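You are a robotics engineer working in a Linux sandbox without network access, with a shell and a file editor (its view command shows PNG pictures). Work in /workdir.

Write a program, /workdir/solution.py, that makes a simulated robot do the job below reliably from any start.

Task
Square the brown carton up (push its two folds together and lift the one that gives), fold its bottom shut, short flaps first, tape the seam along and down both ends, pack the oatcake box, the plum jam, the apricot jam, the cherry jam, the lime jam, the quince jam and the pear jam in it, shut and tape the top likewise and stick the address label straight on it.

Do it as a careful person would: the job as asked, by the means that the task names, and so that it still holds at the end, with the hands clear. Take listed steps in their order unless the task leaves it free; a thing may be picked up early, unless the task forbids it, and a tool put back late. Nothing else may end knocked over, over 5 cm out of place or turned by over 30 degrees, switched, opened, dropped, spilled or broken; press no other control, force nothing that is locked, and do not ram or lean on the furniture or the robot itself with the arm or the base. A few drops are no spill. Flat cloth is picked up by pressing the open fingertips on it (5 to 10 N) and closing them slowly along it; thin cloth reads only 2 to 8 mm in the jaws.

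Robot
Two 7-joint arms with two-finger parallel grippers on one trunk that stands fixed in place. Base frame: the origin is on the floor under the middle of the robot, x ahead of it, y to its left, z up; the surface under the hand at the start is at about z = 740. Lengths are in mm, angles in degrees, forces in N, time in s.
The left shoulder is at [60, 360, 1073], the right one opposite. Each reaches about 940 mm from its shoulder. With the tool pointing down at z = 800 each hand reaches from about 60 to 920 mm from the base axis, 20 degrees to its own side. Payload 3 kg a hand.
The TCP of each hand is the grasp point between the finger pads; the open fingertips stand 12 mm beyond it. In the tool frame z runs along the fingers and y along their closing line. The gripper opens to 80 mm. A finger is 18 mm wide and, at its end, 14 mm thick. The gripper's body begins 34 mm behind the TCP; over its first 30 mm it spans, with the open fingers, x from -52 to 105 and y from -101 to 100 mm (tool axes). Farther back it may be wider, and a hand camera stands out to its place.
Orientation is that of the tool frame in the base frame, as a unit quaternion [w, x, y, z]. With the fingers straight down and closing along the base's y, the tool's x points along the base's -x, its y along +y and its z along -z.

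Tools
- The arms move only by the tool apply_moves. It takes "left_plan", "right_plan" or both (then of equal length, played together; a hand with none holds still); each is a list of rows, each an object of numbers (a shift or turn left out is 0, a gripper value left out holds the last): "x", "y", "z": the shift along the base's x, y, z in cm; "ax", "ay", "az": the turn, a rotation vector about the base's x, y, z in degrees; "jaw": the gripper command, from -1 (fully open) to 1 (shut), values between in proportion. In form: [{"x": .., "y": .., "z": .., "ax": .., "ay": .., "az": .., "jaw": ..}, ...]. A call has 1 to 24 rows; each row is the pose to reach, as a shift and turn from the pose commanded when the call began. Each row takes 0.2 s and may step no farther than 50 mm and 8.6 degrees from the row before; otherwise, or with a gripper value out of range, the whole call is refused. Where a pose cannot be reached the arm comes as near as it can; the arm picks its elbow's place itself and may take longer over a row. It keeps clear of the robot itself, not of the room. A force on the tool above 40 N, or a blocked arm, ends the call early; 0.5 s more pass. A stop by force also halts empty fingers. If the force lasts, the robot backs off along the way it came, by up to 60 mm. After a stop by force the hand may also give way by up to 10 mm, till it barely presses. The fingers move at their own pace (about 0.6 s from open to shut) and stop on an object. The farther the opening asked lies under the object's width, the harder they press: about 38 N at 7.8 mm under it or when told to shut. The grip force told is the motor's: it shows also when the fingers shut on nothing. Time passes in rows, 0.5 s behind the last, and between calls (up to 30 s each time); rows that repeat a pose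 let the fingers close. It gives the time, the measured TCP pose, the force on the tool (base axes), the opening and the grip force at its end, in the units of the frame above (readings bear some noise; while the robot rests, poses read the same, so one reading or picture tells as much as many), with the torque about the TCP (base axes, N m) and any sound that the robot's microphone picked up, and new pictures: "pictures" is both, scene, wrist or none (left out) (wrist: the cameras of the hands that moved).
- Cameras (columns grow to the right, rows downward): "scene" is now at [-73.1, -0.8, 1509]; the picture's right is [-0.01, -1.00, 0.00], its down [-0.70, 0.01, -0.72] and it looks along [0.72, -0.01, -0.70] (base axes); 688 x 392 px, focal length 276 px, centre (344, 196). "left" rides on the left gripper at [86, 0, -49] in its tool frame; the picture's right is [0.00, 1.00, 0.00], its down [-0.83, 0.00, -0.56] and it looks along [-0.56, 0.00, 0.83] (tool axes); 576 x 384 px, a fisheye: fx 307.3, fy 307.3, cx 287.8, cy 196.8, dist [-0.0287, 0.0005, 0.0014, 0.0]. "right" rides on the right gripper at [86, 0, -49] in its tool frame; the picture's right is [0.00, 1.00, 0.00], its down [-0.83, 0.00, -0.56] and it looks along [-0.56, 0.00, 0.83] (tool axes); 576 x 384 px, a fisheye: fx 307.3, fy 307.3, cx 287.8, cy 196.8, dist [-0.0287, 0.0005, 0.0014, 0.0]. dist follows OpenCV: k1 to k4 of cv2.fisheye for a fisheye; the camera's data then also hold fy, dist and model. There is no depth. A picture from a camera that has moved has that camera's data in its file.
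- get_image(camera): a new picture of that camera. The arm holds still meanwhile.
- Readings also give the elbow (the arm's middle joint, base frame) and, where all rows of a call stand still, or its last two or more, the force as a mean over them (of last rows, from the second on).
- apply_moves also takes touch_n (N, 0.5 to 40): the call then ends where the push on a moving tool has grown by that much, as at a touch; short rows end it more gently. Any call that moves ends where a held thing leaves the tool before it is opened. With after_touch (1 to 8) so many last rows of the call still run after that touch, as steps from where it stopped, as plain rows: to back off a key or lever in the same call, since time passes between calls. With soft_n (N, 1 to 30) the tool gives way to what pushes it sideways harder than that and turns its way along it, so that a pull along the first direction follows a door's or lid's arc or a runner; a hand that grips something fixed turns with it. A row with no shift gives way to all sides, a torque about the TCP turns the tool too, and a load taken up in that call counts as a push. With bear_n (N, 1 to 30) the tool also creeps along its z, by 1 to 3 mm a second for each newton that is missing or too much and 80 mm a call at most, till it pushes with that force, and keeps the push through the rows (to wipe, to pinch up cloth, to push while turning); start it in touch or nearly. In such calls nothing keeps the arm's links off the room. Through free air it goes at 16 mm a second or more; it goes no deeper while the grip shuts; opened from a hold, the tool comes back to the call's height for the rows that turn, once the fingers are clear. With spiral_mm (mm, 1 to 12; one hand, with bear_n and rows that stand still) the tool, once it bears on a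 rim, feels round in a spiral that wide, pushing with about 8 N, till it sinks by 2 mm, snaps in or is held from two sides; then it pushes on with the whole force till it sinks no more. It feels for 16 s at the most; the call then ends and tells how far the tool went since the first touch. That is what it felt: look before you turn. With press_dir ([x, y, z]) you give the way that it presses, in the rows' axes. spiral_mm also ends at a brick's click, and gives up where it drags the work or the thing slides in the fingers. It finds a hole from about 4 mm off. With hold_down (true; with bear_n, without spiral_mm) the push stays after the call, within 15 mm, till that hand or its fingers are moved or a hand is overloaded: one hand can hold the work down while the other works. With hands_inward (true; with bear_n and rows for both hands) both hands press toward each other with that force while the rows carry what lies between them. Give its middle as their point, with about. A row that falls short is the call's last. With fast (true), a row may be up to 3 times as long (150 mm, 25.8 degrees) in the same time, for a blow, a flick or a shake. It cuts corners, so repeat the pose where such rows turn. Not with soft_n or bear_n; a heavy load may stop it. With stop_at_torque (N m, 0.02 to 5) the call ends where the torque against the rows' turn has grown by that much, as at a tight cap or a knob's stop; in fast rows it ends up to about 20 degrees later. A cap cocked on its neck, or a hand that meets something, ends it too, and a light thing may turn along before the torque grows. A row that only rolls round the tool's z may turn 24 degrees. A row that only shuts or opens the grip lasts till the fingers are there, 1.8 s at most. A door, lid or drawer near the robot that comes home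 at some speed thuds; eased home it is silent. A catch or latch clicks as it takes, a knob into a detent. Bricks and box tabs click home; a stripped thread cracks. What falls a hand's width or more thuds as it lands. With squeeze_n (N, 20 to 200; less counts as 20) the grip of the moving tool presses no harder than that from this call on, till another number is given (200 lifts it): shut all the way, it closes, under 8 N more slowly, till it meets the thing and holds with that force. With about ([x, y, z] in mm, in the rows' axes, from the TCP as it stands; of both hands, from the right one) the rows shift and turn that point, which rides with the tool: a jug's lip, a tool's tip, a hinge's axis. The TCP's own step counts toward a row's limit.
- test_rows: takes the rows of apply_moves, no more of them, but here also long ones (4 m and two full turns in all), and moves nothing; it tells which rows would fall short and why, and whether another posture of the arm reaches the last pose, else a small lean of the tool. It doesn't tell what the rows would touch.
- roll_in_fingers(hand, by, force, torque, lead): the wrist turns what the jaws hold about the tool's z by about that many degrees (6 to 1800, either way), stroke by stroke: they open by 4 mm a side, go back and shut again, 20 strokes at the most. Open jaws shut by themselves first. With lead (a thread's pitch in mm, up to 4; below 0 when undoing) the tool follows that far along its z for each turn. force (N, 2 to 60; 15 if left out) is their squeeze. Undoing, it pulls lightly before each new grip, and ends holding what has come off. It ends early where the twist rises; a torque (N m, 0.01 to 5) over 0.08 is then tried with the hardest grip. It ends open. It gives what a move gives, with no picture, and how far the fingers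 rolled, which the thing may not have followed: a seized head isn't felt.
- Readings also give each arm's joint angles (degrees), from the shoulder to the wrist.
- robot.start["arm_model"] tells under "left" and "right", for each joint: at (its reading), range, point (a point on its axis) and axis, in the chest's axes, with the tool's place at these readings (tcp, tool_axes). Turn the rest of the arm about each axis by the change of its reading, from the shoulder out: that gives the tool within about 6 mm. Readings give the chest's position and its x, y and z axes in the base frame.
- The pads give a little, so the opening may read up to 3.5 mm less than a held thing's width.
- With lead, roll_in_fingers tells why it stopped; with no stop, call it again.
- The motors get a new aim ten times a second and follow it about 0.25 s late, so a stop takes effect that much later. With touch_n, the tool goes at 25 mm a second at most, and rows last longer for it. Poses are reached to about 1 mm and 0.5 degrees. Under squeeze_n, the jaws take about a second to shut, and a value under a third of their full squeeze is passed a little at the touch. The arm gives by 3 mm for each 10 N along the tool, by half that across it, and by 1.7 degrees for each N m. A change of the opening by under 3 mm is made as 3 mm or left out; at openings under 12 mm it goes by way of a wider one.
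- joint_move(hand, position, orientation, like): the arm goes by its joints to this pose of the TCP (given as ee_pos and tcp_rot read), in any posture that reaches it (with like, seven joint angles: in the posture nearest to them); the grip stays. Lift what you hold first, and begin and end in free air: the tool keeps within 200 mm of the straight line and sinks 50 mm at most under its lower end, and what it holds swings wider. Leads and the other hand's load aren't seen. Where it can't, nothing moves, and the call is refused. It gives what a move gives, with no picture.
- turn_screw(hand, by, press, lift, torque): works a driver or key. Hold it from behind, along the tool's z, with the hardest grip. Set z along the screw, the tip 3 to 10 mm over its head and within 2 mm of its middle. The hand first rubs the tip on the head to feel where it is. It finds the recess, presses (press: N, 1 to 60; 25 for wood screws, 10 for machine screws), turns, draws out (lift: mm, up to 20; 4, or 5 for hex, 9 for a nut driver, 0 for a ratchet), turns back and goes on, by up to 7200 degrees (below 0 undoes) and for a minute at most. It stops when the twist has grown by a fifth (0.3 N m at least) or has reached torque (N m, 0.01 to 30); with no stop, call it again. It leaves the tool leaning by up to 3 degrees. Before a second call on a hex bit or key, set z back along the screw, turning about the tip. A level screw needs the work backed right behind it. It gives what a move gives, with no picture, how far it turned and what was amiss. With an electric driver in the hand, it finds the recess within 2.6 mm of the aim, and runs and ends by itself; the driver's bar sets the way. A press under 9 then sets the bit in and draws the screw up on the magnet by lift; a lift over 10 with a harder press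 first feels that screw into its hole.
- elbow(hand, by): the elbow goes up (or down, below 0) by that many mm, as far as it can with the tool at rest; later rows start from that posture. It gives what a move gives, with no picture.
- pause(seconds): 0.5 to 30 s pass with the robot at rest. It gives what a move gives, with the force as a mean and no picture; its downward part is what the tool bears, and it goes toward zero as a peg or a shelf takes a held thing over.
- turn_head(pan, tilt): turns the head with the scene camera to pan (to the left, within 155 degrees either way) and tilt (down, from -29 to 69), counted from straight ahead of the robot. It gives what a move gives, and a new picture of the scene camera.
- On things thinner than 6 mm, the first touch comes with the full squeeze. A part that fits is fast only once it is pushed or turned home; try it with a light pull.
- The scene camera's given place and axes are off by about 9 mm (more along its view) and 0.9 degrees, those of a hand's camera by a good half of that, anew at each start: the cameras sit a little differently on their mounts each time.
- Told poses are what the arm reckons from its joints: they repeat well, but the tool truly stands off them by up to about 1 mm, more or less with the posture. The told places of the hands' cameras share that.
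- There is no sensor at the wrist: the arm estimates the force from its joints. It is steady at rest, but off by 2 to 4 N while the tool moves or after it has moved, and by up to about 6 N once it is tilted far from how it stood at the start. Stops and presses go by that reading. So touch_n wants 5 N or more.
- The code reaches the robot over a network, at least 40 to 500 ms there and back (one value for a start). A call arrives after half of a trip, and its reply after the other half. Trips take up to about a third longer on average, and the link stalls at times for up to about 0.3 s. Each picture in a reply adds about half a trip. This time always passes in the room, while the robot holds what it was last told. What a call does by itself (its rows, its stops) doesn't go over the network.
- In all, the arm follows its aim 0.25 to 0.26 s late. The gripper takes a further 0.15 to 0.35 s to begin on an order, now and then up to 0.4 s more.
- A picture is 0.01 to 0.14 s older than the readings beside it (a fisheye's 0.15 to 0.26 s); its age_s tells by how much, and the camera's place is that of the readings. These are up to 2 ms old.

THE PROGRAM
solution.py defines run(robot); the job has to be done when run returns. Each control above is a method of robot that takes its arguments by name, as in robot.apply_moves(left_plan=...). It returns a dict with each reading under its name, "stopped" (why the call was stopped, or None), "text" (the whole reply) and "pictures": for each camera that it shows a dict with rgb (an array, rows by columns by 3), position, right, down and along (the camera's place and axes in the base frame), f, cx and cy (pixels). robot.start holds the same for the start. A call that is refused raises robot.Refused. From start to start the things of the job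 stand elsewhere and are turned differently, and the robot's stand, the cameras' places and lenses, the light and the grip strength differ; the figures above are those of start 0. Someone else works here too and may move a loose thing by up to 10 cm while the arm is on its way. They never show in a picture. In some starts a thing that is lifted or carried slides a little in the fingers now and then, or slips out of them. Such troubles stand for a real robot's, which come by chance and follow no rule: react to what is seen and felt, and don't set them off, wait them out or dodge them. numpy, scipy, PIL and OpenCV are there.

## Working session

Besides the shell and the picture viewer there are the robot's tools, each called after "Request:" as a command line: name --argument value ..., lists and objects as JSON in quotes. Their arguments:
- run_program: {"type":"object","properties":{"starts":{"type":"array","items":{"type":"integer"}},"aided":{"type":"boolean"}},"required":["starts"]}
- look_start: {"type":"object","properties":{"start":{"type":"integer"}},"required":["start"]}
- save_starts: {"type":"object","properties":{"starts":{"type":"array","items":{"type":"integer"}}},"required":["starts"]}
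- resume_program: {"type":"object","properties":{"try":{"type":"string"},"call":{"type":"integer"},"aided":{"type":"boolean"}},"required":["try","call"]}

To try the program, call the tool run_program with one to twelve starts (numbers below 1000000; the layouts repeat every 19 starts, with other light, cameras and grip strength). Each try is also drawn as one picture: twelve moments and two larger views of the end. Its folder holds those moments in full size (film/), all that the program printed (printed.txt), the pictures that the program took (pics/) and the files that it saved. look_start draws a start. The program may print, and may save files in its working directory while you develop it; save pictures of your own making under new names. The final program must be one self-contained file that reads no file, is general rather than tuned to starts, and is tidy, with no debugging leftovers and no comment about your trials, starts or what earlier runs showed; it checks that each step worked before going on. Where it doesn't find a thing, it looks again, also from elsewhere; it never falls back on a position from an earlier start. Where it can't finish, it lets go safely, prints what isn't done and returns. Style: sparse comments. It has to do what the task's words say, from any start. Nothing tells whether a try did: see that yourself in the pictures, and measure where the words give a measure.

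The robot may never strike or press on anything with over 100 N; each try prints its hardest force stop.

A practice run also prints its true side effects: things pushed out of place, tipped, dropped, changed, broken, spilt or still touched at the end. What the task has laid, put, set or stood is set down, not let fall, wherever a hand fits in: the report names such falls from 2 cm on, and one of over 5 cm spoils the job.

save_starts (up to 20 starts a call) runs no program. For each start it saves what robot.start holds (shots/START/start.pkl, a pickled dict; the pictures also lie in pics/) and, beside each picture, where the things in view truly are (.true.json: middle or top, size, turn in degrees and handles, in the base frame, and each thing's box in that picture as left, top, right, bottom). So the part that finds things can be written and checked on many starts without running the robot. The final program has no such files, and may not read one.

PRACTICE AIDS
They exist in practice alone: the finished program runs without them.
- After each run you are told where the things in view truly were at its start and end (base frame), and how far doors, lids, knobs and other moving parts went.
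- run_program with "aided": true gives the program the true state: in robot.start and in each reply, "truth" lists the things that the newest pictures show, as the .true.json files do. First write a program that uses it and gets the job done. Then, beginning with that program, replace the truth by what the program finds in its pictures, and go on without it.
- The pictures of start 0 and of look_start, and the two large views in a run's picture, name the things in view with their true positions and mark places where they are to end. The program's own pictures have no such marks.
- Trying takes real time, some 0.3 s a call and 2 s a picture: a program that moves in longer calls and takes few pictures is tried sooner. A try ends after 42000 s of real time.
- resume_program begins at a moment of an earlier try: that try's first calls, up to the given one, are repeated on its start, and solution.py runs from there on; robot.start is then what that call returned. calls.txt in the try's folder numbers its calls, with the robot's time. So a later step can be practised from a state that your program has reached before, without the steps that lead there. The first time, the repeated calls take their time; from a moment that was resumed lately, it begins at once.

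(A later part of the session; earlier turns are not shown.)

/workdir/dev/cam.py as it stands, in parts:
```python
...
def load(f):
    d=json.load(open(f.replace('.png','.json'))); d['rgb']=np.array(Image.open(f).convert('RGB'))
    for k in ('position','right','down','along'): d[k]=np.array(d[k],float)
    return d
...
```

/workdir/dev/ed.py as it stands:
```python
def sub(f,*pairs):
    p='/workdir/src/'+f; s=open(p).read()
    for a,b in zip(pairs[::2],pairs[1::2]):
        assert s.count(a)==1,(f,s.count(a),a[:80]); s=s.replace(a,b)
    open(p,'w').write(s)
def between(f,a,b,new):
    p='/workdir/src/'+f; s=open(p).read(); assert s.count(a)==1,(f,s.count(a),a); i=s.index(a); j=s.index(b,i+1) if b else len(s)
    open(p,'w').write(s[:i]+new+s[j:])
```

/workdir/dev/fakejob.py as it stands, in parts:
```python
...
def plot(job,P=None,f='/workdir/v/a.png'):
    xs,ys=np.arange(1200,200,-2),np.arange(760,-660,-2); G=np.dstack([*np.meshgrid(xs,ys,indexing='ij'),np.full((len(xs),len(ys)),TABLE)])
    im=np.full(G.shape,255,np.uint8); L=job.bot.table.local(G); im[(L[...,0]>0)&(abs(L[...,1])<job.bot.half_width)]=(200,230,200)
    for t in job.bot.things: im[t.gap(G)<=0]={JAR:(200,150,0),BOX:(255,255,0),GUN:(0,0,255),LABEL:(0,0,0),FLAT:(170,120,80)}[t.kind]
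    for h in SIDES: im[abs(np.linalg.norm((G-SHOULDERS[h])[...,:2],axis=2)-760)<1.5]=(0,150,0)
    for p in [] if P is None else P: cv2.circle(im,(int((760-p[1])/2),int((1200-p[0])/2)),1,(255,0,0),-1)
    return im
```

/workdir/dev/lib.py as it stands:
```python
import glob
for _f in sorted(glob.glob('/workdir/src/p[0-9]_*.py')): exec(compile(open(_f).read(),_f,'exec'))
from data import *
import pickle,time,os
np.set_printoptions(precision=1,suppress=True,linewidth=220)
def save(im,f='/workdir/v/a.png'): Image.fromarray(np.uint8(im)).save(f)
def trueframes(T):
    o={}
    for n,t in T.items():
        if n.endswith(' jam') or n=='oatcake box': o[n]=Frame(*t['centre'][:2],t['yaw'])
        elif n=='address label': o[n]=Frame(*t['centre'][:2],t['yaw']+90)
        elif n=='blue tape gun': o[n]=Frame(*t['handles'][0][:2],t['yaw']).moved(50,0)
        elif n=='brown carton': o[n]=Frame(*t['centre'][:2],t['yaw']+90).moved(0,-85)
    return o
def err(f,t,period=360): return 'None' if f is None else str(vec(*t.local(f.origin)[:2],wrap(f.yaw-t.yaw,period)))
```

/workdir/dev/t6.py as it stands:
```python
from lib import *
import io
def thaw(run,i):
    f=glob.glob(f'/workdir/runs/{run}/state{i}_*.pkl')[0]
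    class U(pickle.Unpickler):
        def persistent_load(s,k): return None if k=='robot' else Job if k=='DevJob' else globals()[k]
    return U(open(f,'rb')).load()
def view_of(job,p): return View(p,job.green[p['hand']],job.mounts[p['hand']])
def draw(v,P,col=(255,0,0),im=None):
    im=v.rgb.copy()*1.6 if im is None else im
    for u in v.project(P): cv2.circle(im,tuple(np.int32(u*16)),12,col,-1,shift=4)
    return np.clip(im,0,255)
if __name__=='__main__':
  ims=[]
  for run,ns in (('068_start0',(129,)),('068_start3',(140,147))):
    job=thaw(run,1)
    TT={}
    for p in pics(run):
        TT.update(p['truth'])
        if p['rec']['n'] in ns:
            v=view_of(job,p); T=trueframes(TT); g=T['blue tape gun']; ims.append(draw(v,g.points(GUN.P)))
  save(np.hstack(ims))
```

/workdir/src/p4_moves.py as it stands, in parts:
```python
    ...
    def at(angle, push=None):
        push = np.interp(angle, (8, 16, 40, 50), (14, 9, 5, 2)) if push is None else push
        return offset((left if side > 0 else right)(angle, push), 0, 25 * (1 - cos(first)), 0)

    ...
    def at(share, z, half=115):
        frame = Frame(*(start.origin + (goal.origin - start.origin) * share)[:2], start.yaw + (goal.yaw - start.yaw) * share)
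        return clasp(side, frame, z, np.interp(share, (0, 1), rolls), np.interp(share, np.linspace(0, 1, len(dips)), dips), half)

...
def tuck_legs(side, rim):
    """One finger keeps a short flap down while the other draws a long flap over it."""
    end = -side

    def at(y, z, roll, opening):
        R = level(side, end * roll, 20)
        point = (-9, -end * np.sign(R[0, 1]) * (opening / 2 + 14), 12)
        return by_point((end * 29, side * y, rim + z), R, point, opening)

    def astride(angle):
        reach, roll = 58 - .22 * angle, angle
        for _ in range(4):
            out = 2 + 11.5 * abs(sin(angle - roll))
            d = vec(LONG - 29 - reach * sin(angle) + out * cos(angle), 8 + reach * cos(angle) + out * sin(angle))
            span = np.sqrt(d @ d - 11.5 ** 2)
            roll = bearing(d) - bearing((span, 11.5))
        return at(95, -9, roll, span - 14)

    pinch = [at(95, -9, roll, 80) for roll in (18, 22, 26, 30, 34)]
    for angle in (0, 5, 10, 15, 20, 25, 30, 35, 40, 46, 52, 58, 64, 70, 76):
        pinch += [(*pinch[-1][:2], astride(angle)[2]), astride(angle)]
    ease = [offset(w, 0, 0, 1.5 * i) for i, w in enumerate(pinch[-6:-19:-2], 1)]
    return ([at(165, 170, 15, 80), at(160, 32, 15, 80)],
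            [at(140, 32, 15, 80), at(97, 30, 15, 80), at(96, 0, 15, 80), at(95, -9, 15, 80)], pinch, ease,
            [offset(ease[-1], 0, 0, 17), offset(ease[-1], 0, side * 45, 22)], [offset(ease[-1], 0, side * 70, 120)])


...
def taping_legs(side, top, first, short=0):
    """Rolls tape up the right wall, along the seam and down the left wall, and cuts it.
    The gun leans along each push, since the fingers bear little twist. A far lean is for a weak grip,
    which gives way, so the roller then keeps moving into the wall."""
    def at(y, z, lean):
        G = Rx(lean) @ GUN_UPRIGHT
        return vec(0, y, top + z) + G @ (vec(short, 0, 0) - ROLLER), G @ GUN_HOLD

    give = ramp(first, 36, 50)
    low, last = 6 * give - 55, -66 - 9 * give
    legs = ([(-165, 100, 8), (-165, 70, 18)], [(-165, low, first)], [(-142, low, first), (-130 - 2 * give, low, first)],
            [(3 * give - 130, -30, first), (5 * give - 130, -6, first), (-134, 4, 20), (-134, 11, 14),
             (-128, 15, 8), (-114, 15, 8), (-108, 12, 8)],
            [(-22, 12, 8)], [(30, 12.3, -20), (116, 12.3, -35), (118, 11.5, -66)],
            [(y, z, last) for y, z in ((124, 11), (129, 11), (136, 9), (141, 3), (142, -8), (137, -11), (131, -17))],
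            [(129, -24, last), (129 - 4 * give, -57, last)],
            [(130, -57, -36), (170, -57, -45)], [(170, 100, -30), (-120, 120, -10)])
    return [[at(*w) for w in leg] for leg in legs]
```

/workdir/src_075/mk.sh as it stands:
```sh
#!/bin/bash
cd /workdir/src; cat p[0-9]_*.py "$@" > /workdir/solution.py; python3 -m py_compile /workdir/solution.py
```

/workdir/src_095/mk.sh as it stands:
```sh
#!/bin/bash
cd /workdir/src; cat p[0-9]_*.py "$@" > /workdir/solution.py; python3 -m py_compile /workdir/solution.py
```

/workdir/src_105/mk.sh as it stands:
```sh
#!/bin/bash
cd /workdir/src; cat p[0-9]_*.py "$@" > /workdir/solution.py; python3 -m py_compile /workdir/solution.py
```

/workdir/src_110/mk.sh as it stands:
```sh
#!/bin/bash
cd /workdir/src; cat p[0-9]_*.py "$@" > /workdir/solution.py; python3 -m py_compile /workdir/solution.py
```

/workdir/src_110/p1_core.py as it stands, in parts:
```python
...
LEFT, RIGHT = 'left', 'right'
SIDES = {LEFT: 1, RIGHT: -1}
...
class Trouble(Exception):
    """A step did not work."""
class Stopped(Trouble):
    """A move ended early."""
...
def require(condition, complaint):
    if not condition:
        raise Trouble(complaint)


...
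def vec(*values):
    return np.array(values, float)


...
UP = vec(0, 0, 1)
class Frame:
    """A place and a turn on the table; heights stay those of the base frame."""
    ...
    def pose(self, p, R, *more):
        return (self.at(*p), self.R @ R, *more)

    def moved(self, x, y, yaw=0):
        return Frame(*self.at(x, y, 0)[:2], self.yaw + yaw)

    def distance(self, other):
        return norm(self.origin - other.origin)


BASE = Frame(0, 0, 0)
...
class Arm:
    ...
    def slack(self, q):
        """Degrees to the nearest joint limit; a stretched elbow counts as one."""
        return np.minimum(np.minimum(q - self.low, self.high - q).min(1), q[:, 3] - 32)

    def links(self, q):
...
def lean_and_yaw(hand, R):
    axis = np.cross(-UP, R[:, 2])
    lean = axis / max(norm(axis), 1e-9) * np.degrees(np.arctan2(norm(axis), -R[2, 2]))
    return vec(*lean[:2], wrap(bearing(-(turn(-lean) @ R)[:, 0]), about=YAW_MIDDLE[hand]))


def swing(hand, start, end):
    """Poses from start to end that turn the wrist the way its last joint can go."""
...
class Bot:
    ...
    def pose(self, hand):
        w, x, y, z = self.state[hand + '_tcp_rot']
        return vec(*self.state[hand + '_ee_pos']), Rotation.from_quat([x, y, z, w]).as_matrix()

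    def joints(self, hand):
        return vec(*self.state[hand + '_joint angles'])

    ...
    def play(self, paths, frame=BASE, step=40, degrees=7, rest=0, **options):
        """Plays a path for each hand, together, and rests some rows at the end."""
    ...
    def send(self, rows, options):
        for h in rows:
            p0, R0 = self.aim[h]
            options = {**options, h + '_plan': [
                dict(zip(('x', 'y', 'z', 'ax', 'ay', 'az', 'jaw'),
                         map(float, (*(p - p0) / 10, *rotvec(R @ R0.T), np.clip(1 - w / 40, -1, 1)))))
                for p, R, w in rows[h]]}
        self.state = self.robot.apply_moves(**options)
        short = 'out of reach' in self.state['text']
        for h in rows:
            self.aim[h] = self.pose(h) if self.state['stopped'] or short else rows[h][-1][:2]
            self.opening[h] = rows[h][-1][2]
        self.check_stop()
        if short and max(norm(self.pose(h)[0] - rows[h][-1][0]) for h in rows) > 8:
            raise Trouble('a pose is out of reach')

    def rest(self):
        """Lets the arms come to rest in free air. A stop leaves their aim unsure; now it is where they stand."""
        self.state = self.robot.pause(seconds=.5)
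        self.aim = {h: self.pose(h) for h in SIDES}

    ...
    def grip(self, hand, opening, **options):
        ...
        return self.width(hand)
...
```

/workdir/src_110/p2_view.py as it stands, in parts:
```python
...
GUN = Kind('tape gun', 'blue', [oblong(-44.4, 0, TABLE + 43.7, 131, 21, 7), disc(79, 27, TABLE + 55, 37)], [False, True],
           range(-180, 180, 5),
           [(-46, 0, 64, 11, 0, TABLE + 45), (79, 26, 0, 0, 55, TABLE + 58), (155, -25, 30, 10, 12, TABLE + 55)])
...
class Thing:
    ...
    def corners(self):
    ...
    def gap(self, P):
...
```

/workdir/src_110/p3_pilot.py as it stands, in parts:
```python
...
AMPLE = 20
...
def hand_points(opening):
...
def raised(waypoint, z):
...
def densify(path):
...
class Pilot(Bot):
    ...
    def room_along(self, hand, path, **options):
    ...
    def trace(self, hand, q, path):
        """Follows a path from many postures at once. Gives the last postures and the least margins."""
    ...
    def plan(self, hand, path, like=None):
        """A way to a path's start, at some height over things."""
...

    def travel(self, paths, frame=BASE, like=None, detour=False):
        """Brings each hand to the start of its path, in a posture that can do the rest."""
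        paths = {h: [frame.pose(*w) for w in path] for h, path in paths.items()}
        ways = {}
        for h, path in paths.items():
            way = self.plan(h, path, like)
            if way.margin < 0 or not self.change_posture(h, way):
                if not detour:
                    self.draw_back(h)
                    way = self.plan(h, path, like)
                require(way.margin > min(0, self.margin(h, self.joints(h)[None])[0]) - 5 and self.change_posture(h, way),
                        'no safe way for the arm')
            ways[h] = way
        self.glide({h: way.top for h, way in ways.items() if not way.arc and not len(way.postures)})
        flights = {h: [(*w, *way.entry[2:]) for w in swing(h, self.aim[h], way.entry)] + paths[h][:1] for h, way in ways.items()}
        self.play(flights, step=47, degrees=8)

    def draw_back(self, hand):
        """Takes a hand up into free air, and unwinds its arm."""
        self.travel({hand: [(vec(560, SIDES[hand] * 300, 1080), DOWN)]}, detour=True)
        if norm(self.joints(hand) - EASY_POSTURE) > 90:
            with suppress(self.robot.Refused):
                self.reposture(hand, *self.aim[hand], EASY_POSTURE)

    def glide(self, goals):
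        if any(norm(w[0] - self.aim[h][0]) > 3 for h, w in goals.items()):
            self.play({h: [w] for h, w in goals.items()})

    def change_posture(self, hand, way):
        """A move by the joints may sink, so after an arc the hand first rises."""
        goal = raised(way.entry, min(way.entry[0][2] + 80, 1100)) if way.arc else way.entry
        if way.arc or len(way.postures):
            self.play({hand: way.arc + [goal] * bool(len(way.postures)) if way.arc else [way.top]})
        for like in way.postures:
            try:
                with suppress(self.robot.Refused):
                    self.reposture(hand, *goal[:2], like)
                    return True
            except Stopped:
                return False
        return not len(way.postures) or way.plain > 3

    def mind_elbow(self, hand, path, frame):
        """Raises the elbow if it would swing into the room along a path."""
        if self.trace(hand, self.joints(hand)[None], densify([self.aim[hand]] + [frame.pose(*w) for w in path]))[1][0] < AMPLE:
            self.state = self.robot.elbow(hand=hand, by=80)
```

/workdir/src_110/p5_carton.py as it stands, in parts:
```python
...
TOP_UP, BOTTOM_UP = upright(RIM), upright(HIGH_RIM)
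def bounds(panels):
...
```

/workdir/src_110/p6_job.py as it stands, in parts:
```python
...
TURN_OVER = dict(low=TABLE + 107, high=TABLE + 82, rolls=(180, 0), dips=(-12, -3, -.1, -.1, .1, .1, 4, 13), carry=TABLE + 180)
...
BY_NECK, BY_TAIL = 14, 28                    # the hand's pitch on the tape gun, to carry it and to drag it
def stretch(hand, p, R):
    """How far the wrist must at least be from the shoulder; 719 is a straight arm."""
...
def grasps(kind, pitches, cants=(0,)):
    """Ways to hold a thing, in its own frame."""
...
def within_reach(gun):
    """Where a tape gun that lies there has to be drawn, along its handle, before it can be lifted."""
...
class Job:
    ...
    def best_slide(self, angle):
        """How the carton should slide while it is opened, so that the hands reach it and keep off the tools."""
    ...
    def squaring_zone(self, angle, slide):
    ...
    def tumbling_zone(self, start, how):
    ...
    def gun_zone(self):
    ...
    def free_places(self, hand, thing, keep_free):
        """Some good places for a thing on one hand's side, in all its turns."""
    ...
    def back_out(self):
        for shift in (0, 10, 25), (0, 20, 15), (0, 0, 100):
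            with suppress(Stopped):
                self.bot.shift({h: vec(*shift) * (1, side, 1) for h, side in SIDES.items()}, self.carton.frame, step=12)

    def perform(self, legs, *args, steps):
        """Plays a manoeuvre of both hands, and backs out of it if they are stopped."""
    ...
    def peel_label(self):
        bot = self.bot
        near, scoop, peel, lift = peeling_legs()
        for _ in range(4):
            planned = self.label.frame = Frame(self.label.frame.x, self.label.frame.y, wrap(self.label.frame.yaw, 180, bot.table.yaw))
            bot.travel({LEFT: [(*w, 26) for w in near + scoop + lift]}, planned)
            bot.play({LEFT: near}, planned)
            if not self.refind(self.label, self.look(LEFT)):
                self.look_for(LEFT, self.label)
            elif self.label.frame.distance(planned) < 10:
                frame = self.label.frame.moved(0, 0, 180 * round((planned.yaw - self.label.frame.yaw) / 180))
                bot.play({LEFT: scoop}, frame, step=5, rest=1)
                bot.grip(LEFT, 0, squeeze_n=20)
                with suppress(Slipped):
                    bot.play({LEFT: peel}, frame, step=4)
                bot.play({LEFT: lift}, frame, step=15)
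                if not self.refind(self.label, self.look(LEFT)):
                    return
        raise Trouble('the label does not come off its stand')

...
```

```bash
cd /workdir/dev; cat > e.py <<'E'
from ed import *
sub('p1_core.py','''        """Degrees to the nearest joint limit; a stretched elbow counts as one."""
        return np.minimum(np.minimum(q - self.low, self.high - q).min(1), q[:, 3] - 32)
''','''        """Degrees to the nearest joint limit. A stretched elbow counts as one,
        and nearly so does a wound-up shoulder with its axes in line, since it may then wind on."""
        wound = np.maximum(np.maximum(95 - abs(q[:, 0]), abs(q[:, 1]) - 8), 2)
        return np.min([np.minimum(q - self.low, self.high - q).min(1), q[:, 3] - 32, wound], 0)
''',"raise Trouble('a pose is out of reach')","raise Stopped('a pose is out of reach')")
between('p3_pilot.py','    def travel(','    def draw_back(','''    def travel(self, paths, frame=BASE, like=None, detour=False):
        """Brings each hand to the start of its path, in a posture that can do the rest."""
        paths = {h: [frame.pose(*w) for w in path] for h, path in paths.items()}
        for _ in range(2):
            ways = {h: self.set_out(h, path, like, detour) for h, path in paths.items()}
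            self.glide({h: way.top for h, way in ways.items() if not way.arc and not len(way.postures)})
            self.play({h: [(*w, *way.entry[2:]) for w in swing(h, self.aim[h], way.entry)] + paths[h][:1]
                       for h, way in ways.items()}, step=47, degrees=8)
            paths = {h: path for h, path in paths.items() if self.margin_along(h, path) < min(8, ways[h].margin - 8)}
            if not paths:
                return

    def set_out(self, hand, path, like, detour):
        """Chooses a way, and changes the arm's posture if that asks for it."""
        way = self.plan(hand, path, like)
        if way.margin < 0 or not self.change_posture(hand, way):
            if not detour:
                self.draw_back(hand)
                way = self.plan(hand, path, like)
            require(way.margin > min(0, self.margin_along(hand, [])) - 5 and self.change_posture(hand, way),
                    'no safe way for the arm')
        return way

    def margin_along(self, hand, path):
        return self.trace(hand, self.joints(hand)[None], densify([self.aim[hand]] + path))[1][0]

''')
sub('p3_pilot.py','''        if self.trace(hand, self.joints(hand)[None], densify([self.aim[hand]] + [frame.pose(*w) for w in path]))[1][0] < AMPLE:''',
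'''        if self.margin_along(hand, [frame.pose(*w) for w in path]) < AMPLE:''',
'''        goal = raised(way.entry, min(way.entry[0][2] + 80, 1100)) if way.arc else way.entry
        if way.arc or len(way.postures):
            self.play({hand: way.arc + [goal] * bool(len(way.postures)) if way.arc else [way.top]})
        for like in way.postures:
''','''        if way.arc:
            self.play({hand: way.arc})
        if not len(way.postures):
            return True
        goal = raised(way.entry, min(way.entry[0][2] + 80, 1100)) if way.arc else way.entry
        self.play({hand: [goal if way.arc else way.top]})
        for like in way.postures:
''','''        return not len(way.postures) or way.plain > 3''','''        return way.plain > 3''')
sub('p4_moves.py','''    low, last = 6 * give - 55, -66 - 9 * give
''','''    low, high, last = 6 * give - 55, 15 + 6 * give, -66 - 9 * give
''','''            [(3 * give - 130, -30, first), (5 * give - 130, -6, first), (-134, 4, 20), (-134, 11, 14),
             (-128, 15, 8), (-114, 15, 8), (-108, 12, 8)],''','''            [(3 * give - 130, -30, first), (5 * give - 130, -6, first), (-134, 4, 20), (-134, high - 4, 14),
             (-128, high, 8), (14 * give - 114, high, 8), (16 * give - 108, 12, 8)],''')
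sub('p6_job.py','''                bot.play({LEFT: scoop}, frame, step=5, rest=1)
                bot.grip(LEFT, 0, squeeze_n=20)
''','''                with suppress(Stopped):
                    bot.play({LEFT: scoop}, frame, step=5, rest=1)
                    bot.grip(LEFT, 0, squeeze_n=20)
''')
sub('p4_moves.py','return at(95, -9, roll, span - 14)','return at(95, -10, roll, span - 14)','[at(95, -9, roll, 80) for','[at(95, -10, roll, 80) for','at(95, -9, 15, 80)]','at(95, -10, 15, 80)]')
E
python3 e.py; cat fakejob.py | head -80; python3 lg.py 110_start87 196 260 | cut -c1-230 | tail -40; python3 lg.py 110_start87 THINGS
```

```text
import lib
def _req(c,m):
    if not c and any(k in m for k in ('safe way','out of reach','no place','no room')): raise Trouble(m)
lib.require=_req; lib.lies_flat_at=lambda *a:True; lib.tape_gaps=lambda *a:0; lib.LABEL.fit=lambda *a:None
class FakeJob(Job):
    carton=None
    def look(s,*hands): s.robot.t+=1; return [None]*len(hands)
    def survey(s):
        b=s.bot; T={}
        for m in [int(x) for x in os.listdir('/workdir/shots') if int(x)%19==s.n]: T.update(layout(m))
        F=trueframes(T)
        for k,d in (('left wall',-120),('back wall',85)):
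            if 'brown carton '+k in T: W=T['brown carton '+k]; F['brown carton']=Frame(*W['centre'][:2],wrap(bearing(W['axis'])-180)).moved(0,d)
        G={3:(861,-356,-1),7:(879,-380,-7),11:(946,-294,22),13:(835,-279,13),14:(856,-295,4)}.get(s.n,(834,-371+(100 if s.n in(4,8) else 0),10))
        F['blue tape gun']=Frame(*G).moved(-43,-17)
        b.table,b.half_width=find_table([View(p,table_colour(p),np.zeros(6)) for p in s.robot.start['pictures'].values()])
        for x,y,z,yaw,pitch in SURVEY: b.travel({h:[(vec(x,k*y,z),Rz(k*yaw)@Ry(pitch)@DOWN,80)] for h,k in SIDES.items()},b.table)
        s.box,s.label,s.gun,s.carton=(Thing(k,F[n]) for k,n in((BOX,'oatcake box'),(LABEL,'address label'),(GUN,'blue tape gun'),(FLAT,'brown carton')))
        s.label.frame=s.label.frame.moved(0,0,wrap(s.label.frame.yaw,180)-s.label.frame.yaw); s.carton.frame=Frame(s.carton.frame.x,s.carton.frame.y,wrap(s.carton.frame.yaw))
        jars=[]
        for n in JAMS: t=Thing(JAR,Frame(F[n+' jam'].x,F[n+' jam'].y,0)); t.name=n+' jam'; jars.append(t)
        b.things=[s.box,s.label,s.gun,s.carton]+jars; s.goods=[s.box]+jars; s.settle()
    def refind(s,thing,*a,**k):
        if thing.kind is LABEL and s.bot.opening[LEFT]==0: return False
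        s.robot.target=thing
        for h in SIDES: s.robot.minw[h]={JAR:49,BOX:39,GUN:22,FALLEN_BOX:59}.get(thing.kind,0)
        return True
    def look_over(s): s.bot.travel({h:[(vec(40,k*310,1050),DOWN,80)] for h,k in SIDES.items()},s.bot.table)
    def fit_carton(s,shape,angles,choices=()): return s.carton.frame,angles,1
    def find_stuck_label(s): s.inspect(TOP_UP,SHUT); return s.carton.frame.moved(44,30,90 if s.n%2 else -90)
    def put_on_table(s,*a,**k): s.puts=getattr(s,'puts',0)+1; return Job.put_on_table(s,*a,**k)
def why(b,hand,q,skip):
    P,r=b.arms[hand].links(q[None]); o={'slack%d'%np.minimum(q-b.arms[hand].low,b.arms[hand].high-q).argmin():3*b.arms[hand].slack(q[None])[0],'trunk':np.hypot(P[0,:,0],P[0,:,1]).min()-190,'table':(P[0,:,2]-TABLE-r).min(),'wall':((b.half_width+15-abs(b.table.local(P)[0,:,1]))-r).min()}
    for t in [t for t in b.things if t is not skip]: g=t.gap(P)[0]-r; o[t.name+str(g.argmin())]=g.min()
    k=min(o,key=o.get); return k,round(o[k])
def explain(b,hand,path,skip=None):
    m,_,top,entry,_,Q=b.plan(hand,path,None); onward=densify([entry]+path); Q=b.postures(hand,*entry[:2]); o=f'{hand} plan {m:.0f} from {b.aim[hand][0]} q {b.joints(hand)} entry {entry[0]} room {b.room_along(hand,[top]+swing(hand,top,entry)):.0f} n={len(Q)}'
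    if len(Q):
        M=b.trace(hand,Q,onward)[1]; q=Q[M.argmax()]; o+=f' best {M.max():.0f} {q}'; w=[]
        for i,x in enumerate(onward): q,miss=b.arms[hand].follow(q[None],*x[:2]); q=q[0]; w.append((why(b,hand,q,skip)[::-1],i,round(miss[0])))
        o+=f' {min(w)} of {len(onward)} miss {max(x[2] for x in w)}'
    return o
_travel=Pilot.travel
def travel(b,paths,frame=BASE,like=None,detour=False,skip=None):
    try: return _travel(b,paths,frame,like,detour)
    except Trouble as e:
        raise Trouble(str(e)+''.join('\n      '+explain(b,h,[frame.pose(*w) for w in p],skip) for h,p in paths.items()))
Pilot.travel=travel
_choose=Job.choose
def choose(s,hand,options,thing):
    c=_choose(s,hand,options,thing)
    if c is None and len(options)<=4:
        for f,g in options[:2]:
            p,R,o=f.pose(*g)
            s.robot.warn.insert(0,f"CHOOSE {thing.name} room{s.bot.room_along(hand,[(p+UP*z,R) for z in (0,20,50,100)],opening=o,skip=thing):.0f} stretch{norm(p-210*R[:,2]-SHOULDERS[hand]):.0f} "+explain(s.bot,hand,[f.pose(*offset(g,0,0,z)) for z in (45,0,45)]))
    return c
FakeJob.choose=choose
if os.environ.get('V'):
  _t2=Pilot.travel
  def travel2(b,paths,frame=BASE,like=None,detour=False):
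    for h,p in paths.items():
        w=b.plan(h,[frame.pose(*x) for x in p],like)
        if w.arc or len(w.postures):
            import lib; A=lib.AMPLE; lib.AMPLE=-999; m0=b.plan(h,[frame.pose(*x) for x in p],None).margin; lib.AMPLE=A
            print(h[0],'arc' if w.arc else 'JM ',b.robot.where()[-40:],'%.0f->%.0f'%(m0,w.margin),b.joints(h).round(),w.postures[0].round() if len(w.postures) else len(w.arc))
    return _t2(b,paths,frame,like,detour)
  Pilot.travel=travel2

def plot(job,P=None,f='/workdir/v/a.png'):
    xs,ys=np.arange(1200,200,-2),np.arange(760,-660,-2); G=np.dstack([*np.meshgrid(xs,ys,indexing='ij'),np.full((len(xs),len(ys)),TABLE)])
    im=np.full(G.shape,255,np.uint8); L=job.bot.table.local(G); im[(L[...,0]>0)&(abs(L[...,1])<job.bot.half_width)]=(200,230,200)
    for t in job.bot.things: im[t.gap(G)<=0]={JAR:(200,150,0),BOX:(255,255,0),GUN:(0,0,255),LABEL:(0,0,0),FLAT:(170,120,80)}[t.kind]
    for h in SIDES: im[abs(np.linalg.norm((G-SHOULDERS[h])[...,:2],axis=2)-760)<1.5]=(0,150,0)
    for p in [] if P is None else P: cv2.circle(im,(int((760-p[1])/2),int((1200-p[0])/2)),1,(255,0,0),-1)
    return im
204 apply tape:1734>tumble:1705>play:237 l[692 99 906]F[-4 -4 -4]w72 r[652 -190 905]F[0 1 -2]w72 
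205 apply tape:1734>tumble:1706>play:237 l[695 125 1056]F[-3 -3 -4]w72 r[648 -215 1055]F[-1 -2 -3]w72 
206 apply inspect:1328>travel:792>play:237 l[701 166 1078]F[-2 -1 -2]w80 r[643 -257 1079]F[0 1 -2]w80 
207 apply inspect:1328>travel:792>play:237 l[706 202 1098]F[-2 0 -1]w80 r[638 -293 1098]F[-1 0 -2]w80 
208 pause inspect:1329>look:1236>rest:257 l[706 202 1098]F[-1 -1 -1]w80 r[638 -293 1098]F[-1 0 -2]w80 
209 get_i tape:1735>inspect:1329>look:1237  
210 get_i tape:1735>inspect:1329>look:1237  
210 CARTON bottom 2 guess (672.0, -45.0, -7.8) [87, 87, 44, 44] got (672.0, -45.3, -8.0) [84, 84, 42, 44] 0.8 true (673.5, -45.0, -7.8) [87, 87, 42, 42] [89.9]
211 apply pick:1369>travel:792>play:237 l[706 202 1098]F[-1 -2 -1]w80 r[748 -363 846]F[-1 0 -1]w80 
212 pause pick:1372>look:1236>rest:257 l[706 202 1098]F[-1 -1 -1]w80 r[748 -363 846]F[-1 0 0]w80 
213 get_i errand:1536>pick:1372>look:1237  
213 refind quince jam True  moved 1.0 err [ 2.3 -0.8  0. ]
214 apply pick:1379>take:1386>play:237 l[706 202 1098]F[-1 -1 -1]w80 r[745 -365 831]F[2 0 -1]w80 
215 apply take:1387>feel:277>play:237 l[706 202 1098]F[-1 -1 -1]w80 r[746 -364 801]F[0 0 2]w80 
216 apply take:1387>grip:271>play:237 l[706 202 1098]F[-1 -1 -1]w80 r[746 -365 801]F[0 0 1]w49 
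217 apply take:1396>shift:267>play:237 l[706 202 1098]F[-1 -1 -2]w80 r[746 -365 890]F[1 0 -3]w49 
218 apply draw_back:796>travel:792>play:237 l[706 202 1098]F[-2 -1 -2]w80 r[560 -300 1081]F[0 2 -2]w49 
219 apply put:1403>travel:792>play:237 l[706 203 1098]F[-2 1 -3]w80 r[638 -305 888]F[-1 -1 -4]w49 
220 apply put:1406>feel:277>play:237 l[706 202 1098]F[-2 0 -3]w80 r[638 -304 801]F[0 1 0]w49 row 19 (right hand): changed by as much as was asked
221 apply let_go:1415>grip:271>play:237 l[706 202 1098]F[-2 0 -3]w80 r[638 -304 801]F[0 1 0]w63 
222 apply let_go:1418>shift:267>play:237 l[706 202 1098]F[-2 0 -3]w80 r[639 -304 832]F[0 0 -2]w63 
223 apply let_go:1419>shift:267>play:237 l[706 202 1098]F[-1 0 -3]w80 r[638 -304 894]F[1 0 -1]w63 
224 apply draw_back:796>travel:792>play:237 l[706 202 1098]F[-1 0 -2]w80 r[560 -300 1081]F[0 0 1]w63 
225 apply travel:783>change_posture:809>play:237 l[706 202 1098]F[-2 -1 -2]w80 r[795 -244 1100]F[0 0 -1]w80 
226 joint travel:783>change_posture:813>reposture:295 l[706 202 1098]F[-2 -1 -2]w80 r[795 -244 1100]F[-1 1 0]w80 
227 apply pick:1369>travel:792>play:237 l[706 202 1098]F[-1 -1 -3]w80 r[796 -244 846]F[1 -1 0]w80 
228 pause pick:1372>look:1236>rest:257 l[706 202 1098]F[-2 -1 -3]w80 r[795 -244 846]F[0 0 0]w80 
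229 get_i errand:1536>pick:1372>look:1237  
229 REFIND pear jam True  moved 2.8 err [-0.3 -2.8  0. ]
230 apply pick:1379>take:1386>play:237 l[706 202 1098]F[-2 -1 -3]w80 r[792 -243 831]F[1 1 0]w80 
231 apply take:1387>feel:277>play:237 l[706 202 1098]F[-2 -1 -3]w80 r[792 -244 800]F[-1 0 1]w80 
232 apply take:1387>grip:271>play:237 l[706 202 1098]F[-2 -1 -3]w80 r[792 -245 801]F[-1 0 1]w52 
233 apply take:1396>shift:267>play:237 l[706 202 1098]F[-2 -1 -3]w80 r[792 -244 888]F[0 -2 -3]w51 
234 apply travel:790>glide:803>play:237 l[706 202 1098]F[-2 -1 -3]w80 r[792 -244 969]F[-1 -1 -4]w51 
235 apply draw_back:796>travel:792>play:237 l[706 202 1098]F[-2 0 -1]w80 r[559 -299 1080]F[-1 0 -2]w51 
236 apply draw_back:796>travel:792>play:237 l[706 202 1098]F[-2 0 -1]w80 r[560 -299 1080]F[-1 0 -2]w51 
237 apply draw_back:796>travel:792>play:237 l[706 202 1098]F[-2 0 -1]w80 r[560 -299 1080]F[-1 0 -2]w51 
237 FAIL <lambda>:1899>tape:1736>run_tape:1764>handle:1463>get_ready:1753>take_gun:1580>make_room:1548><genexpr>:1548>stand_aside:1539>handle:1463>errand:1537>put_on_table:1433 Trouble('no place for the pear jam')
238 get_i   
239 get_i   
20 THINGS [('oatca', 665, 417, -14), ('label', 931, 381, 6), ('tape ', 911, -326, 22), ('flat ', 707, 105, -2), ('plum ', 776, 540, 0), ('quinc', 643, -322, 0), ('lime ', 648, -211, 0), ('apric', 663, 531, 0), ('cherr', 787, 362, 0), ('pear ', 730, -205, 0)] table 580 83 -0.0 602.5
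```

```bash
cd /workdir/dev; cat > t89.py <<'E'
from t6 import *
import fake
run='110_start87'
job=thaw(run,5); bot=job.bot
print([(t.name[:5],round(t.frame.x),round(t.frame.y)) for t in bot.things])
a=fake.plot(job,job.gun_zone()); 
job1=thaw(run,1); b=fake.plot(job1,job1.squaring_zone(0,job1.best_slide(0)))
c=fake.plot(job,job.tumbling_zone(job.work,TURN_OVER))
save(np.vstack([b,a,c])[:, :])
E
python3 t89.py; python3 lg.py 110_start87 20 100 | grep -E "feel|efind|EFIND" | cut -c1-200
```

```text
[('label', 931, 381), ('tape ', 911, -326), ('flat ', 680, -46), ('plum ', 776, 540), ('apric', 663, 531), ('oatca', 723, 457), ('cherr', 627, 421), ('lime ', 615, -400), ('quinc', 747, -364), ('pear ', 795, -244)]
23 REFIND oatcake box True  moved 73.6 err [0.9 2.  0.1]
26 refind oatcake box True  moved 2.9 err [-1.8  0.7  0.4]
28 apply take:1387>feel:277>play:237 l[720 462 797]F[-1 0 0]w64 r[802 -235 1020]F[2 -1 0]w80 
35 refind oatcake box True  moved 0.2 err [-1.3 -0.5  0.1]
38 refind oatcake box True  moved 1.5 err [ 0.2 -0.5  0.2]
40 apply take:1387>feel:277>play:237 l[721 461 797]F[-1 1 -2]w80 r[802 -235 1020]F[1 1 -1]w80 
44 apply put:1406>feel:277>play:237 l[724 457 797]F[-2 -1 3]w39 r[802 -235 1020]F[2 1 -1]w80 
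50 refind cherry jam True  moved 0.6 err [-0.  -0.8  0. ]
52 apply take:1387>feel:277>play:237 l[787 362 801]F[-1 1 -1]w80 r[802 -235 1020]F[1 2 -1]w80 
56 apply put:1406>feel:277>play:237 l[627 421 800]F[-2 -1 4]w49 r[802 -236 1020]F[2 0 0]w80 
62 refind lime jam True  moved 1.6 err [-0.7 -0.7  0. ]
64 apply take:1387>feel:277>play:237 l[627 421 891]F[1 1 -1]w64 r[650 -208 801]F[-1 2 0]w80 
70 apply put:1406>feel:277>play:237 l[627 421 891]F[1 1 -2]w64 r[615 -400 801]F[1 1 0]w50 row 19 (right hand): changed by as much as was asked
77 refind quince jam True  moved 0.8 err [-0.3 -0.9  0. ]
79 apply take:1387>feel:277>play:237 l[627 421 891]F[0 0 -1]w64 r[644 -322 801]F[1 1 1]w80 
85 apply put:1406>feel:277>play:237 l[627 421 891]F[0 0 -1]w64 r[748 -364 801]F[1 -1 1]w49 row 19 (right hand): changed by as much as was asked
92 refind pear jam True  moved 1.7 err [-0.5 -0.6  0. ]
94 apply take:1387>feel:277>play:237 l[627 421 891]F[0 1 -2]w64 r[732 -203 801]F[3 0 -1]w80 
98 apply put:1406>feel:277>play:237 l[627 421 891]F[0 0 -2]w64 r[796 -244 801]F[0 -1 2]w50 row 19 (right hand): changed by as much as was asked
```

View /workdir/v/a.png

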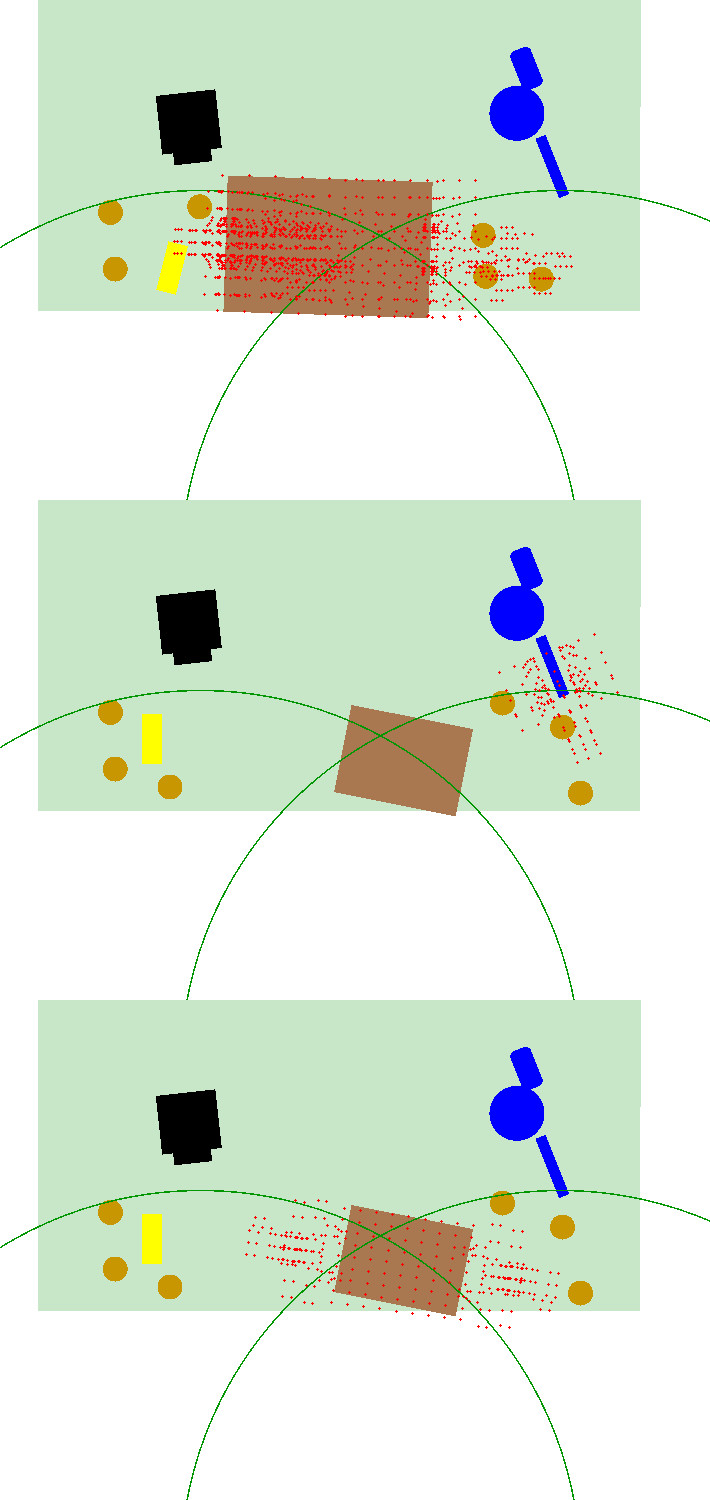

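```bash
cd /workdir/dev; cat mc.py; cat t41.py | head -30; cat > t90.py <<'E'
from t6 import *
import fake
run='110_start87'
job=thaw(run,5); bot=job.bot
rs={r['n']:r for r in log(run) if 'right_ee_pos' in r}
N={t.name[:4]:t for t in bot.things}
job.carton.frame=Frame(672,-45.3,-8); job.carton.blocks=bounds(BOTTOM_UP([84,84,42,44]))
N['quin'].frame=Frame(638,-304,0); pear=N['pear']; pear.frame=Frame(792,-244,0)
near=within_reach(job.gun.frame)
print('drag',near.distance(job.gun.frame),'gap',pear.gap(job.gun_zone()).min())
for f,k in ((near,BY_NECK),(near,BY_TAIL),(job.gun.frame,BY_TAIL)):
    p,R,o=f.pose(*grasps(GUN,[k])[0]); print(k,pear.gap(p+hand_points(o)@R.T).min())
bot.state=rs[233]; bot.aim={h:bot.pose(h) for h in SIDES}
p,R=bot.pose(RIGHT); print(lean_and_yaw(RIGHT,R))
grasp=(vec(0,0,801),R,80); bot.things.remove(pear); bot.load[RIGHT]=(pear.corners()-grasp[0])@R
bot.state=rs[237]; bot.aim={h:bot.pose(h) for h in SIDES}
for f in job.free_places(RIGHT,pear,job.gun_zone())[::12]+[pear.frame]:
    o=[]
    for y in range(0,360,30):
        p,R,w=f.moved(0,0,y).pose(*grasp[:2],69)
        room=bot.room_along(RIGHT,[(p+UP*z,R) for z in (0,20,50,100)],opening=w)
        o.append('%d/%d/%d'%(room,stretch(RIGHT,p,R),bot.plan(RIGHT,[(p+UP*z,R,w) for z in (45,0,45)]).margin if room>2 else -99))
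    print(round(f.x),round(f.y),*o)
E
python3 t90.py
```

```text
# Monte Carlo dry runs: mc.py first_seed count [layouts]
from fake import *
class NoisyRobot(FakeRobot):
    def apply_moves(s,left_plan=None,right_plan=None,**o):
        for h,plan in ((LEFT,left_plan),(RIGHT,right_plan)):
            if plan and len(plan)>4 and max(abs(plan[-1][k]) for k in 'xyz')>8:
                q=s.q[h].copy(); q[0,2]+=s.rng.normal()*4; q2,miss=s.arms[h].follow(q,*s.aim[h],6)
                if miss[0]<.5: s.q[h]=q2
        return FakeRobot.apply_moves(s,left_plan,right_plan,**o)
class NoisyJob(FakeJob):
    def settle(s):
        rng=s.robot.rng; b=s.bot
        for t in b.things: t.frame=t.frame.moved(*rng.normal(size=2)*1.2,rng.normal()*.5)
        b.table=b.table.moved(*rng.normal(size=2)*3,rng.normal()*.4); b.half_width+=rng.normal()*2
        s.victim=s.goods[rng.integers(7)] if rng.random()<.8 else None; s.what=''
        Job.settle(s)
    def refind(s,thing,*a):
        if thing is s.victim:
            s.victim=None; rng=s.robot.rng; b=s.bot
            for _ in range(30):
                a=rng.uniform(0,360); d=rng.uniform(30,100); f=Frame(thing.frame.x+d*cos(a),thing.frame.y+d*sin(a),thing.frame.yaw+rng.normal()*15)
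                P=f.points(thing.corners()[::2])
                if b.gap(P,thing).min()>12 and b.table.local(P)[:,0].min()>10:
                    s.what=f'{thing.name} {thing.frame.x:.0f} {thing.frame.y:.0f} {f.x:.0f} {f.y:.0f} {f.yaw:.0f}'; thing.frame=f; break
        return FakeJob.refind(s,thing)
LAY=[n for n in range(19) if n!=5]
def make(seed,n):
    r=NoisyRobot(n); r.rng=np.random.default_rng(seed); job=NoisyJob(r); r.job=job; job.n=n; return r,job
def one(a):
    seed,n=a; r,job=make(seed,n); res=[]
    for i,(name,step) in enumerate(job.steps()):
        try: step()
        except Exception as e:
            res.append(f"FAIL {name} {'>'.join(f'{x.name}:{x.lineno}' for x in traceback.extract_tb(e.__traceback__)[1:] if 'p6' in x.filename)} {e}"); break
    seen={}
    for w in [w for w in r.warn if not(w.startswith('hands') and int(w.split()[1])>=5) and not w.startswith(('CHOOSE','elbow')) and not(w.startswith('links') and int(w.split()[1])>-12)]: seen.setdefault(' '.join(x for x in w.split() if not x.lstrip('-').isdigit()),w)
    return f"{seed} L{n}: t={r.t:.0f} jm={getattr(r,'jm',0)} moved={getattr(job,'puts',0)} [{job.what}] "+'\n    '.join(res+list(seen.values())[:4])
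if __name__=='__main__':
    from multiprocessing import Pool
    a,c=map(int,sys.argv[1:3]); lay=list(map(int,sys.argv[3:])) or LAY
    with Pool(2) as p:
        for o in p.imap(one,[(s,lay[s%len(lay)]) for s in range(a,a+c)]): print(o,flush=True)
# dry run from a real run's survey: t41.py RUN last [name x y]...
from fake import *
import t6
def revive(run,i=1):
    n=int(run.split('start')[1])%19; old=t6.thaw(run,i); r=FakeRobot(n); job=FakeJob(r); r.job=job; job.n=n
    for k,v in old.__dict__.items():
        if k not in('robot','bot'): setattr(job,k,v)
    for k in 'table','half_width','things': setattr(job.bot,k,getattr(old.bot,k))
    return job
if __name__=='__main__':
    job=revive(sys.argv[1]); a=sys.argv[3:]
    for name,x,y in zip(a[::3],a[1::3],a[2::3]):
        t=next(t for t in job.bot.things if t.name.startswith(name)); t.frame=Frame(float(x),float(y),t.frame.yaw)
    op=job.put_on_table; ims=[plot(job,job.squaring_zone())]; print(job.slide,job.work.__dict__)
    def put(hand,*frames):
        t=job.held[hand][0]; a=t.frame
        try: return op(hand,*frames)
        finally: print(t.name,round(a.x),round(a.y),'->',round(t.frame.x),round(t.frame.y))
    job.put_on_table=put
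    try:
        for i,(name,step) in enumerate(job.steps()):
            if i: step()
            if i==int(sys.argv[2]): break
    except Trouble as e: print(name,e)
    print(job.robot.warn[:6])
    ims.append(plot(job,np.r_[job.gun_zone(),job.tumbling_zone(job.work,TURN_OVER)])); save(np.hstack(ims))
drag 29.999999999999996 gap -7.195752493722001
14 2.898490692880582
28 10.767171380652258
28 5.292597005780294
[13.6  0.1  0.2]
699 -232 0/560/-99 0/584/-99 1/605/-99 0/616/-99 0/614/-99 0/600/-99 0/578/-99 0/554/-99 0/534/-99 0/525/-99 0/526/-99 0/539/-99
807 -184 0/673/-99 0/698/-99 0/719/-99 0/731/-99 10/730/-983 10/716/-513 0/694/-99 0/670/-99 0/650/-99 0/639/-99 0/640/-99 0/653/-99
627 -220 0/491/-99 0/515/-99 0/536/-99 0/548/-99 0/547/-99 0/534/-99 0/513/-99 0/489/-99 0/469/-99 0/459/-99 0/459/-99 0/471/-99
759 -472 -63/633/-99 -58/655/-99 -52/670/-99 -44/672/-99 -31/661/-99 -26/641/-99 -29/617/-99 -26/595/-99 0/582/-99 -9/580/-99 -31/589/-99 -58/609/-99
735 -232 0/596/-99 0/620/-99 0/640/-99 1/651/-99 0/649/-99 0/635/-99 0/612/-99 0/588/-99 0/569/-99 0/559/-99 0/561/-99 0/574/-99
663 -220 0/527/-99 0/551/-99 0/572/-99 0/583/-99 0/582/-99 0/569/-99 0/547/-99 0/523/-99 0/503/-99 0/493/-99 0/494/-99 0/506/-99
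807 -148 0/680/-99 0/705/-99 0/727/-99 0/739/-99 0/740/-99 5/727/-892 0/705/-99 0/681/-99 0/660/-99 0/649/-99 0/649/-99 0/660/-99
627 -472 -63/505/-99 -58/527/-99 -52/541/-99 -44/542/-99 -31/531/-99 -26/511/-99 -29/487/-99 -26/466/-99 0/454/-99 -9/452/-99 -31/462/-99 -58/482/-99
783 -208 3/646/-1 0/671/-99 0/691/-99 0/703/-99 0/701/-99 0/687/-99 0/665/-99 0/640/-99 0/621/-99 0/611/-99 0/612/-99 0/625/-99
792 -244 17/651/11 0/675/-99 0/695/-99 23/705/-5 27/702/-19 14/687/-29 0/665/-99 0/640/-99 0/622/-99 0/613/-99 0/615/-99 9/629/10
```

```bash
cd /workdir/src; ./mk.sh; cd ../dev; head -12 lib.py; sed -i 's/def travel(b,paths,frame=BASE,like=None,detour=False,skip=None)/def travel(b,paths,frame=BASE,like=None,detour=False,skip=None)/' fakejob.py; time OMP_NUM_THREADS=1 python3 mc.py 0 16 11 2>&1 | cut -c1-250
```

```text
import glob
for _f in sorted(glob.glob('/workdir/src/p[0-9]_*.py')): exec(compile(open(_f).read(),_f,'exec'))
from data import *
import pickle,time,os
np.set_printoptions(precision=1,suppress=True,linewidth=220)
def save(im,f='/workdir/v/a.png'): Image.fromarray(np.uint8(im)).save(f)
def trueframes(T):
    o={}
    for n,t in T.items():
        if n.endswith(' jam') or n=='oatcake box': o[n]=Frame(*t['centre'][:2],t['yaw'])
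        elif n=='address label': o[n]=Frame(*t['centre'][:2],t['yaw']+90)
        elif n=='blue tape gun': o[n]=Frame(*t['handles'][0][:2],t['yaw']).moved(50,0)
0 L11: t=1207 jm=10 moved=9 [cherry jam 786 361 792 452 10] 
1 L11: t=1223 jm=11 moved=9 [apricot jam 665 527 624 556 -17] 
2 L11: t=1213 jm=11 moved=8 [] 
3 L11: t=1244 jm=14 moved=8 [] 
4 L11: t=1372 jm=15 moved=12 [pear jam 733 -203 792 -213 -6] 
5 L11: t=1298 jm=14 moved=9 [oatcake box 667 419 762 427 1] 
6 L11: t=1202 jm=11 moved=9 [] 
7 L11: t=1281 jm=12 moved=11 [] 
8 L11: t=1270 jm=15 moved=10 [] 
9 L11: t=1278 jm=15 moved=10 [lime jam 649 -209 689 -136 -15] 
10 L11: t=1292 jm=7 moved=12 [apricot jam 665 530 636 623 -13] 
11 L11: t=1196 jm=9 moved=8 [quince jam 643 -322 730 -303 -20] 
12 L11: t=1232 jm=11 moved=9 [pear jam 732 -204 728 -300 34] 
13 L11: t=1353 jm=19 moved=10 [] 
14 L11: t=1189 jm=12 moved=9 [oatcake box 667 416 637 430 4] 
15 L11: t=1302 jm=17 moved=11 [quince jam 644 -321 691 -350 15] 
real	4m20.599s
user	8m6.049s
sys	0m2.708s
```

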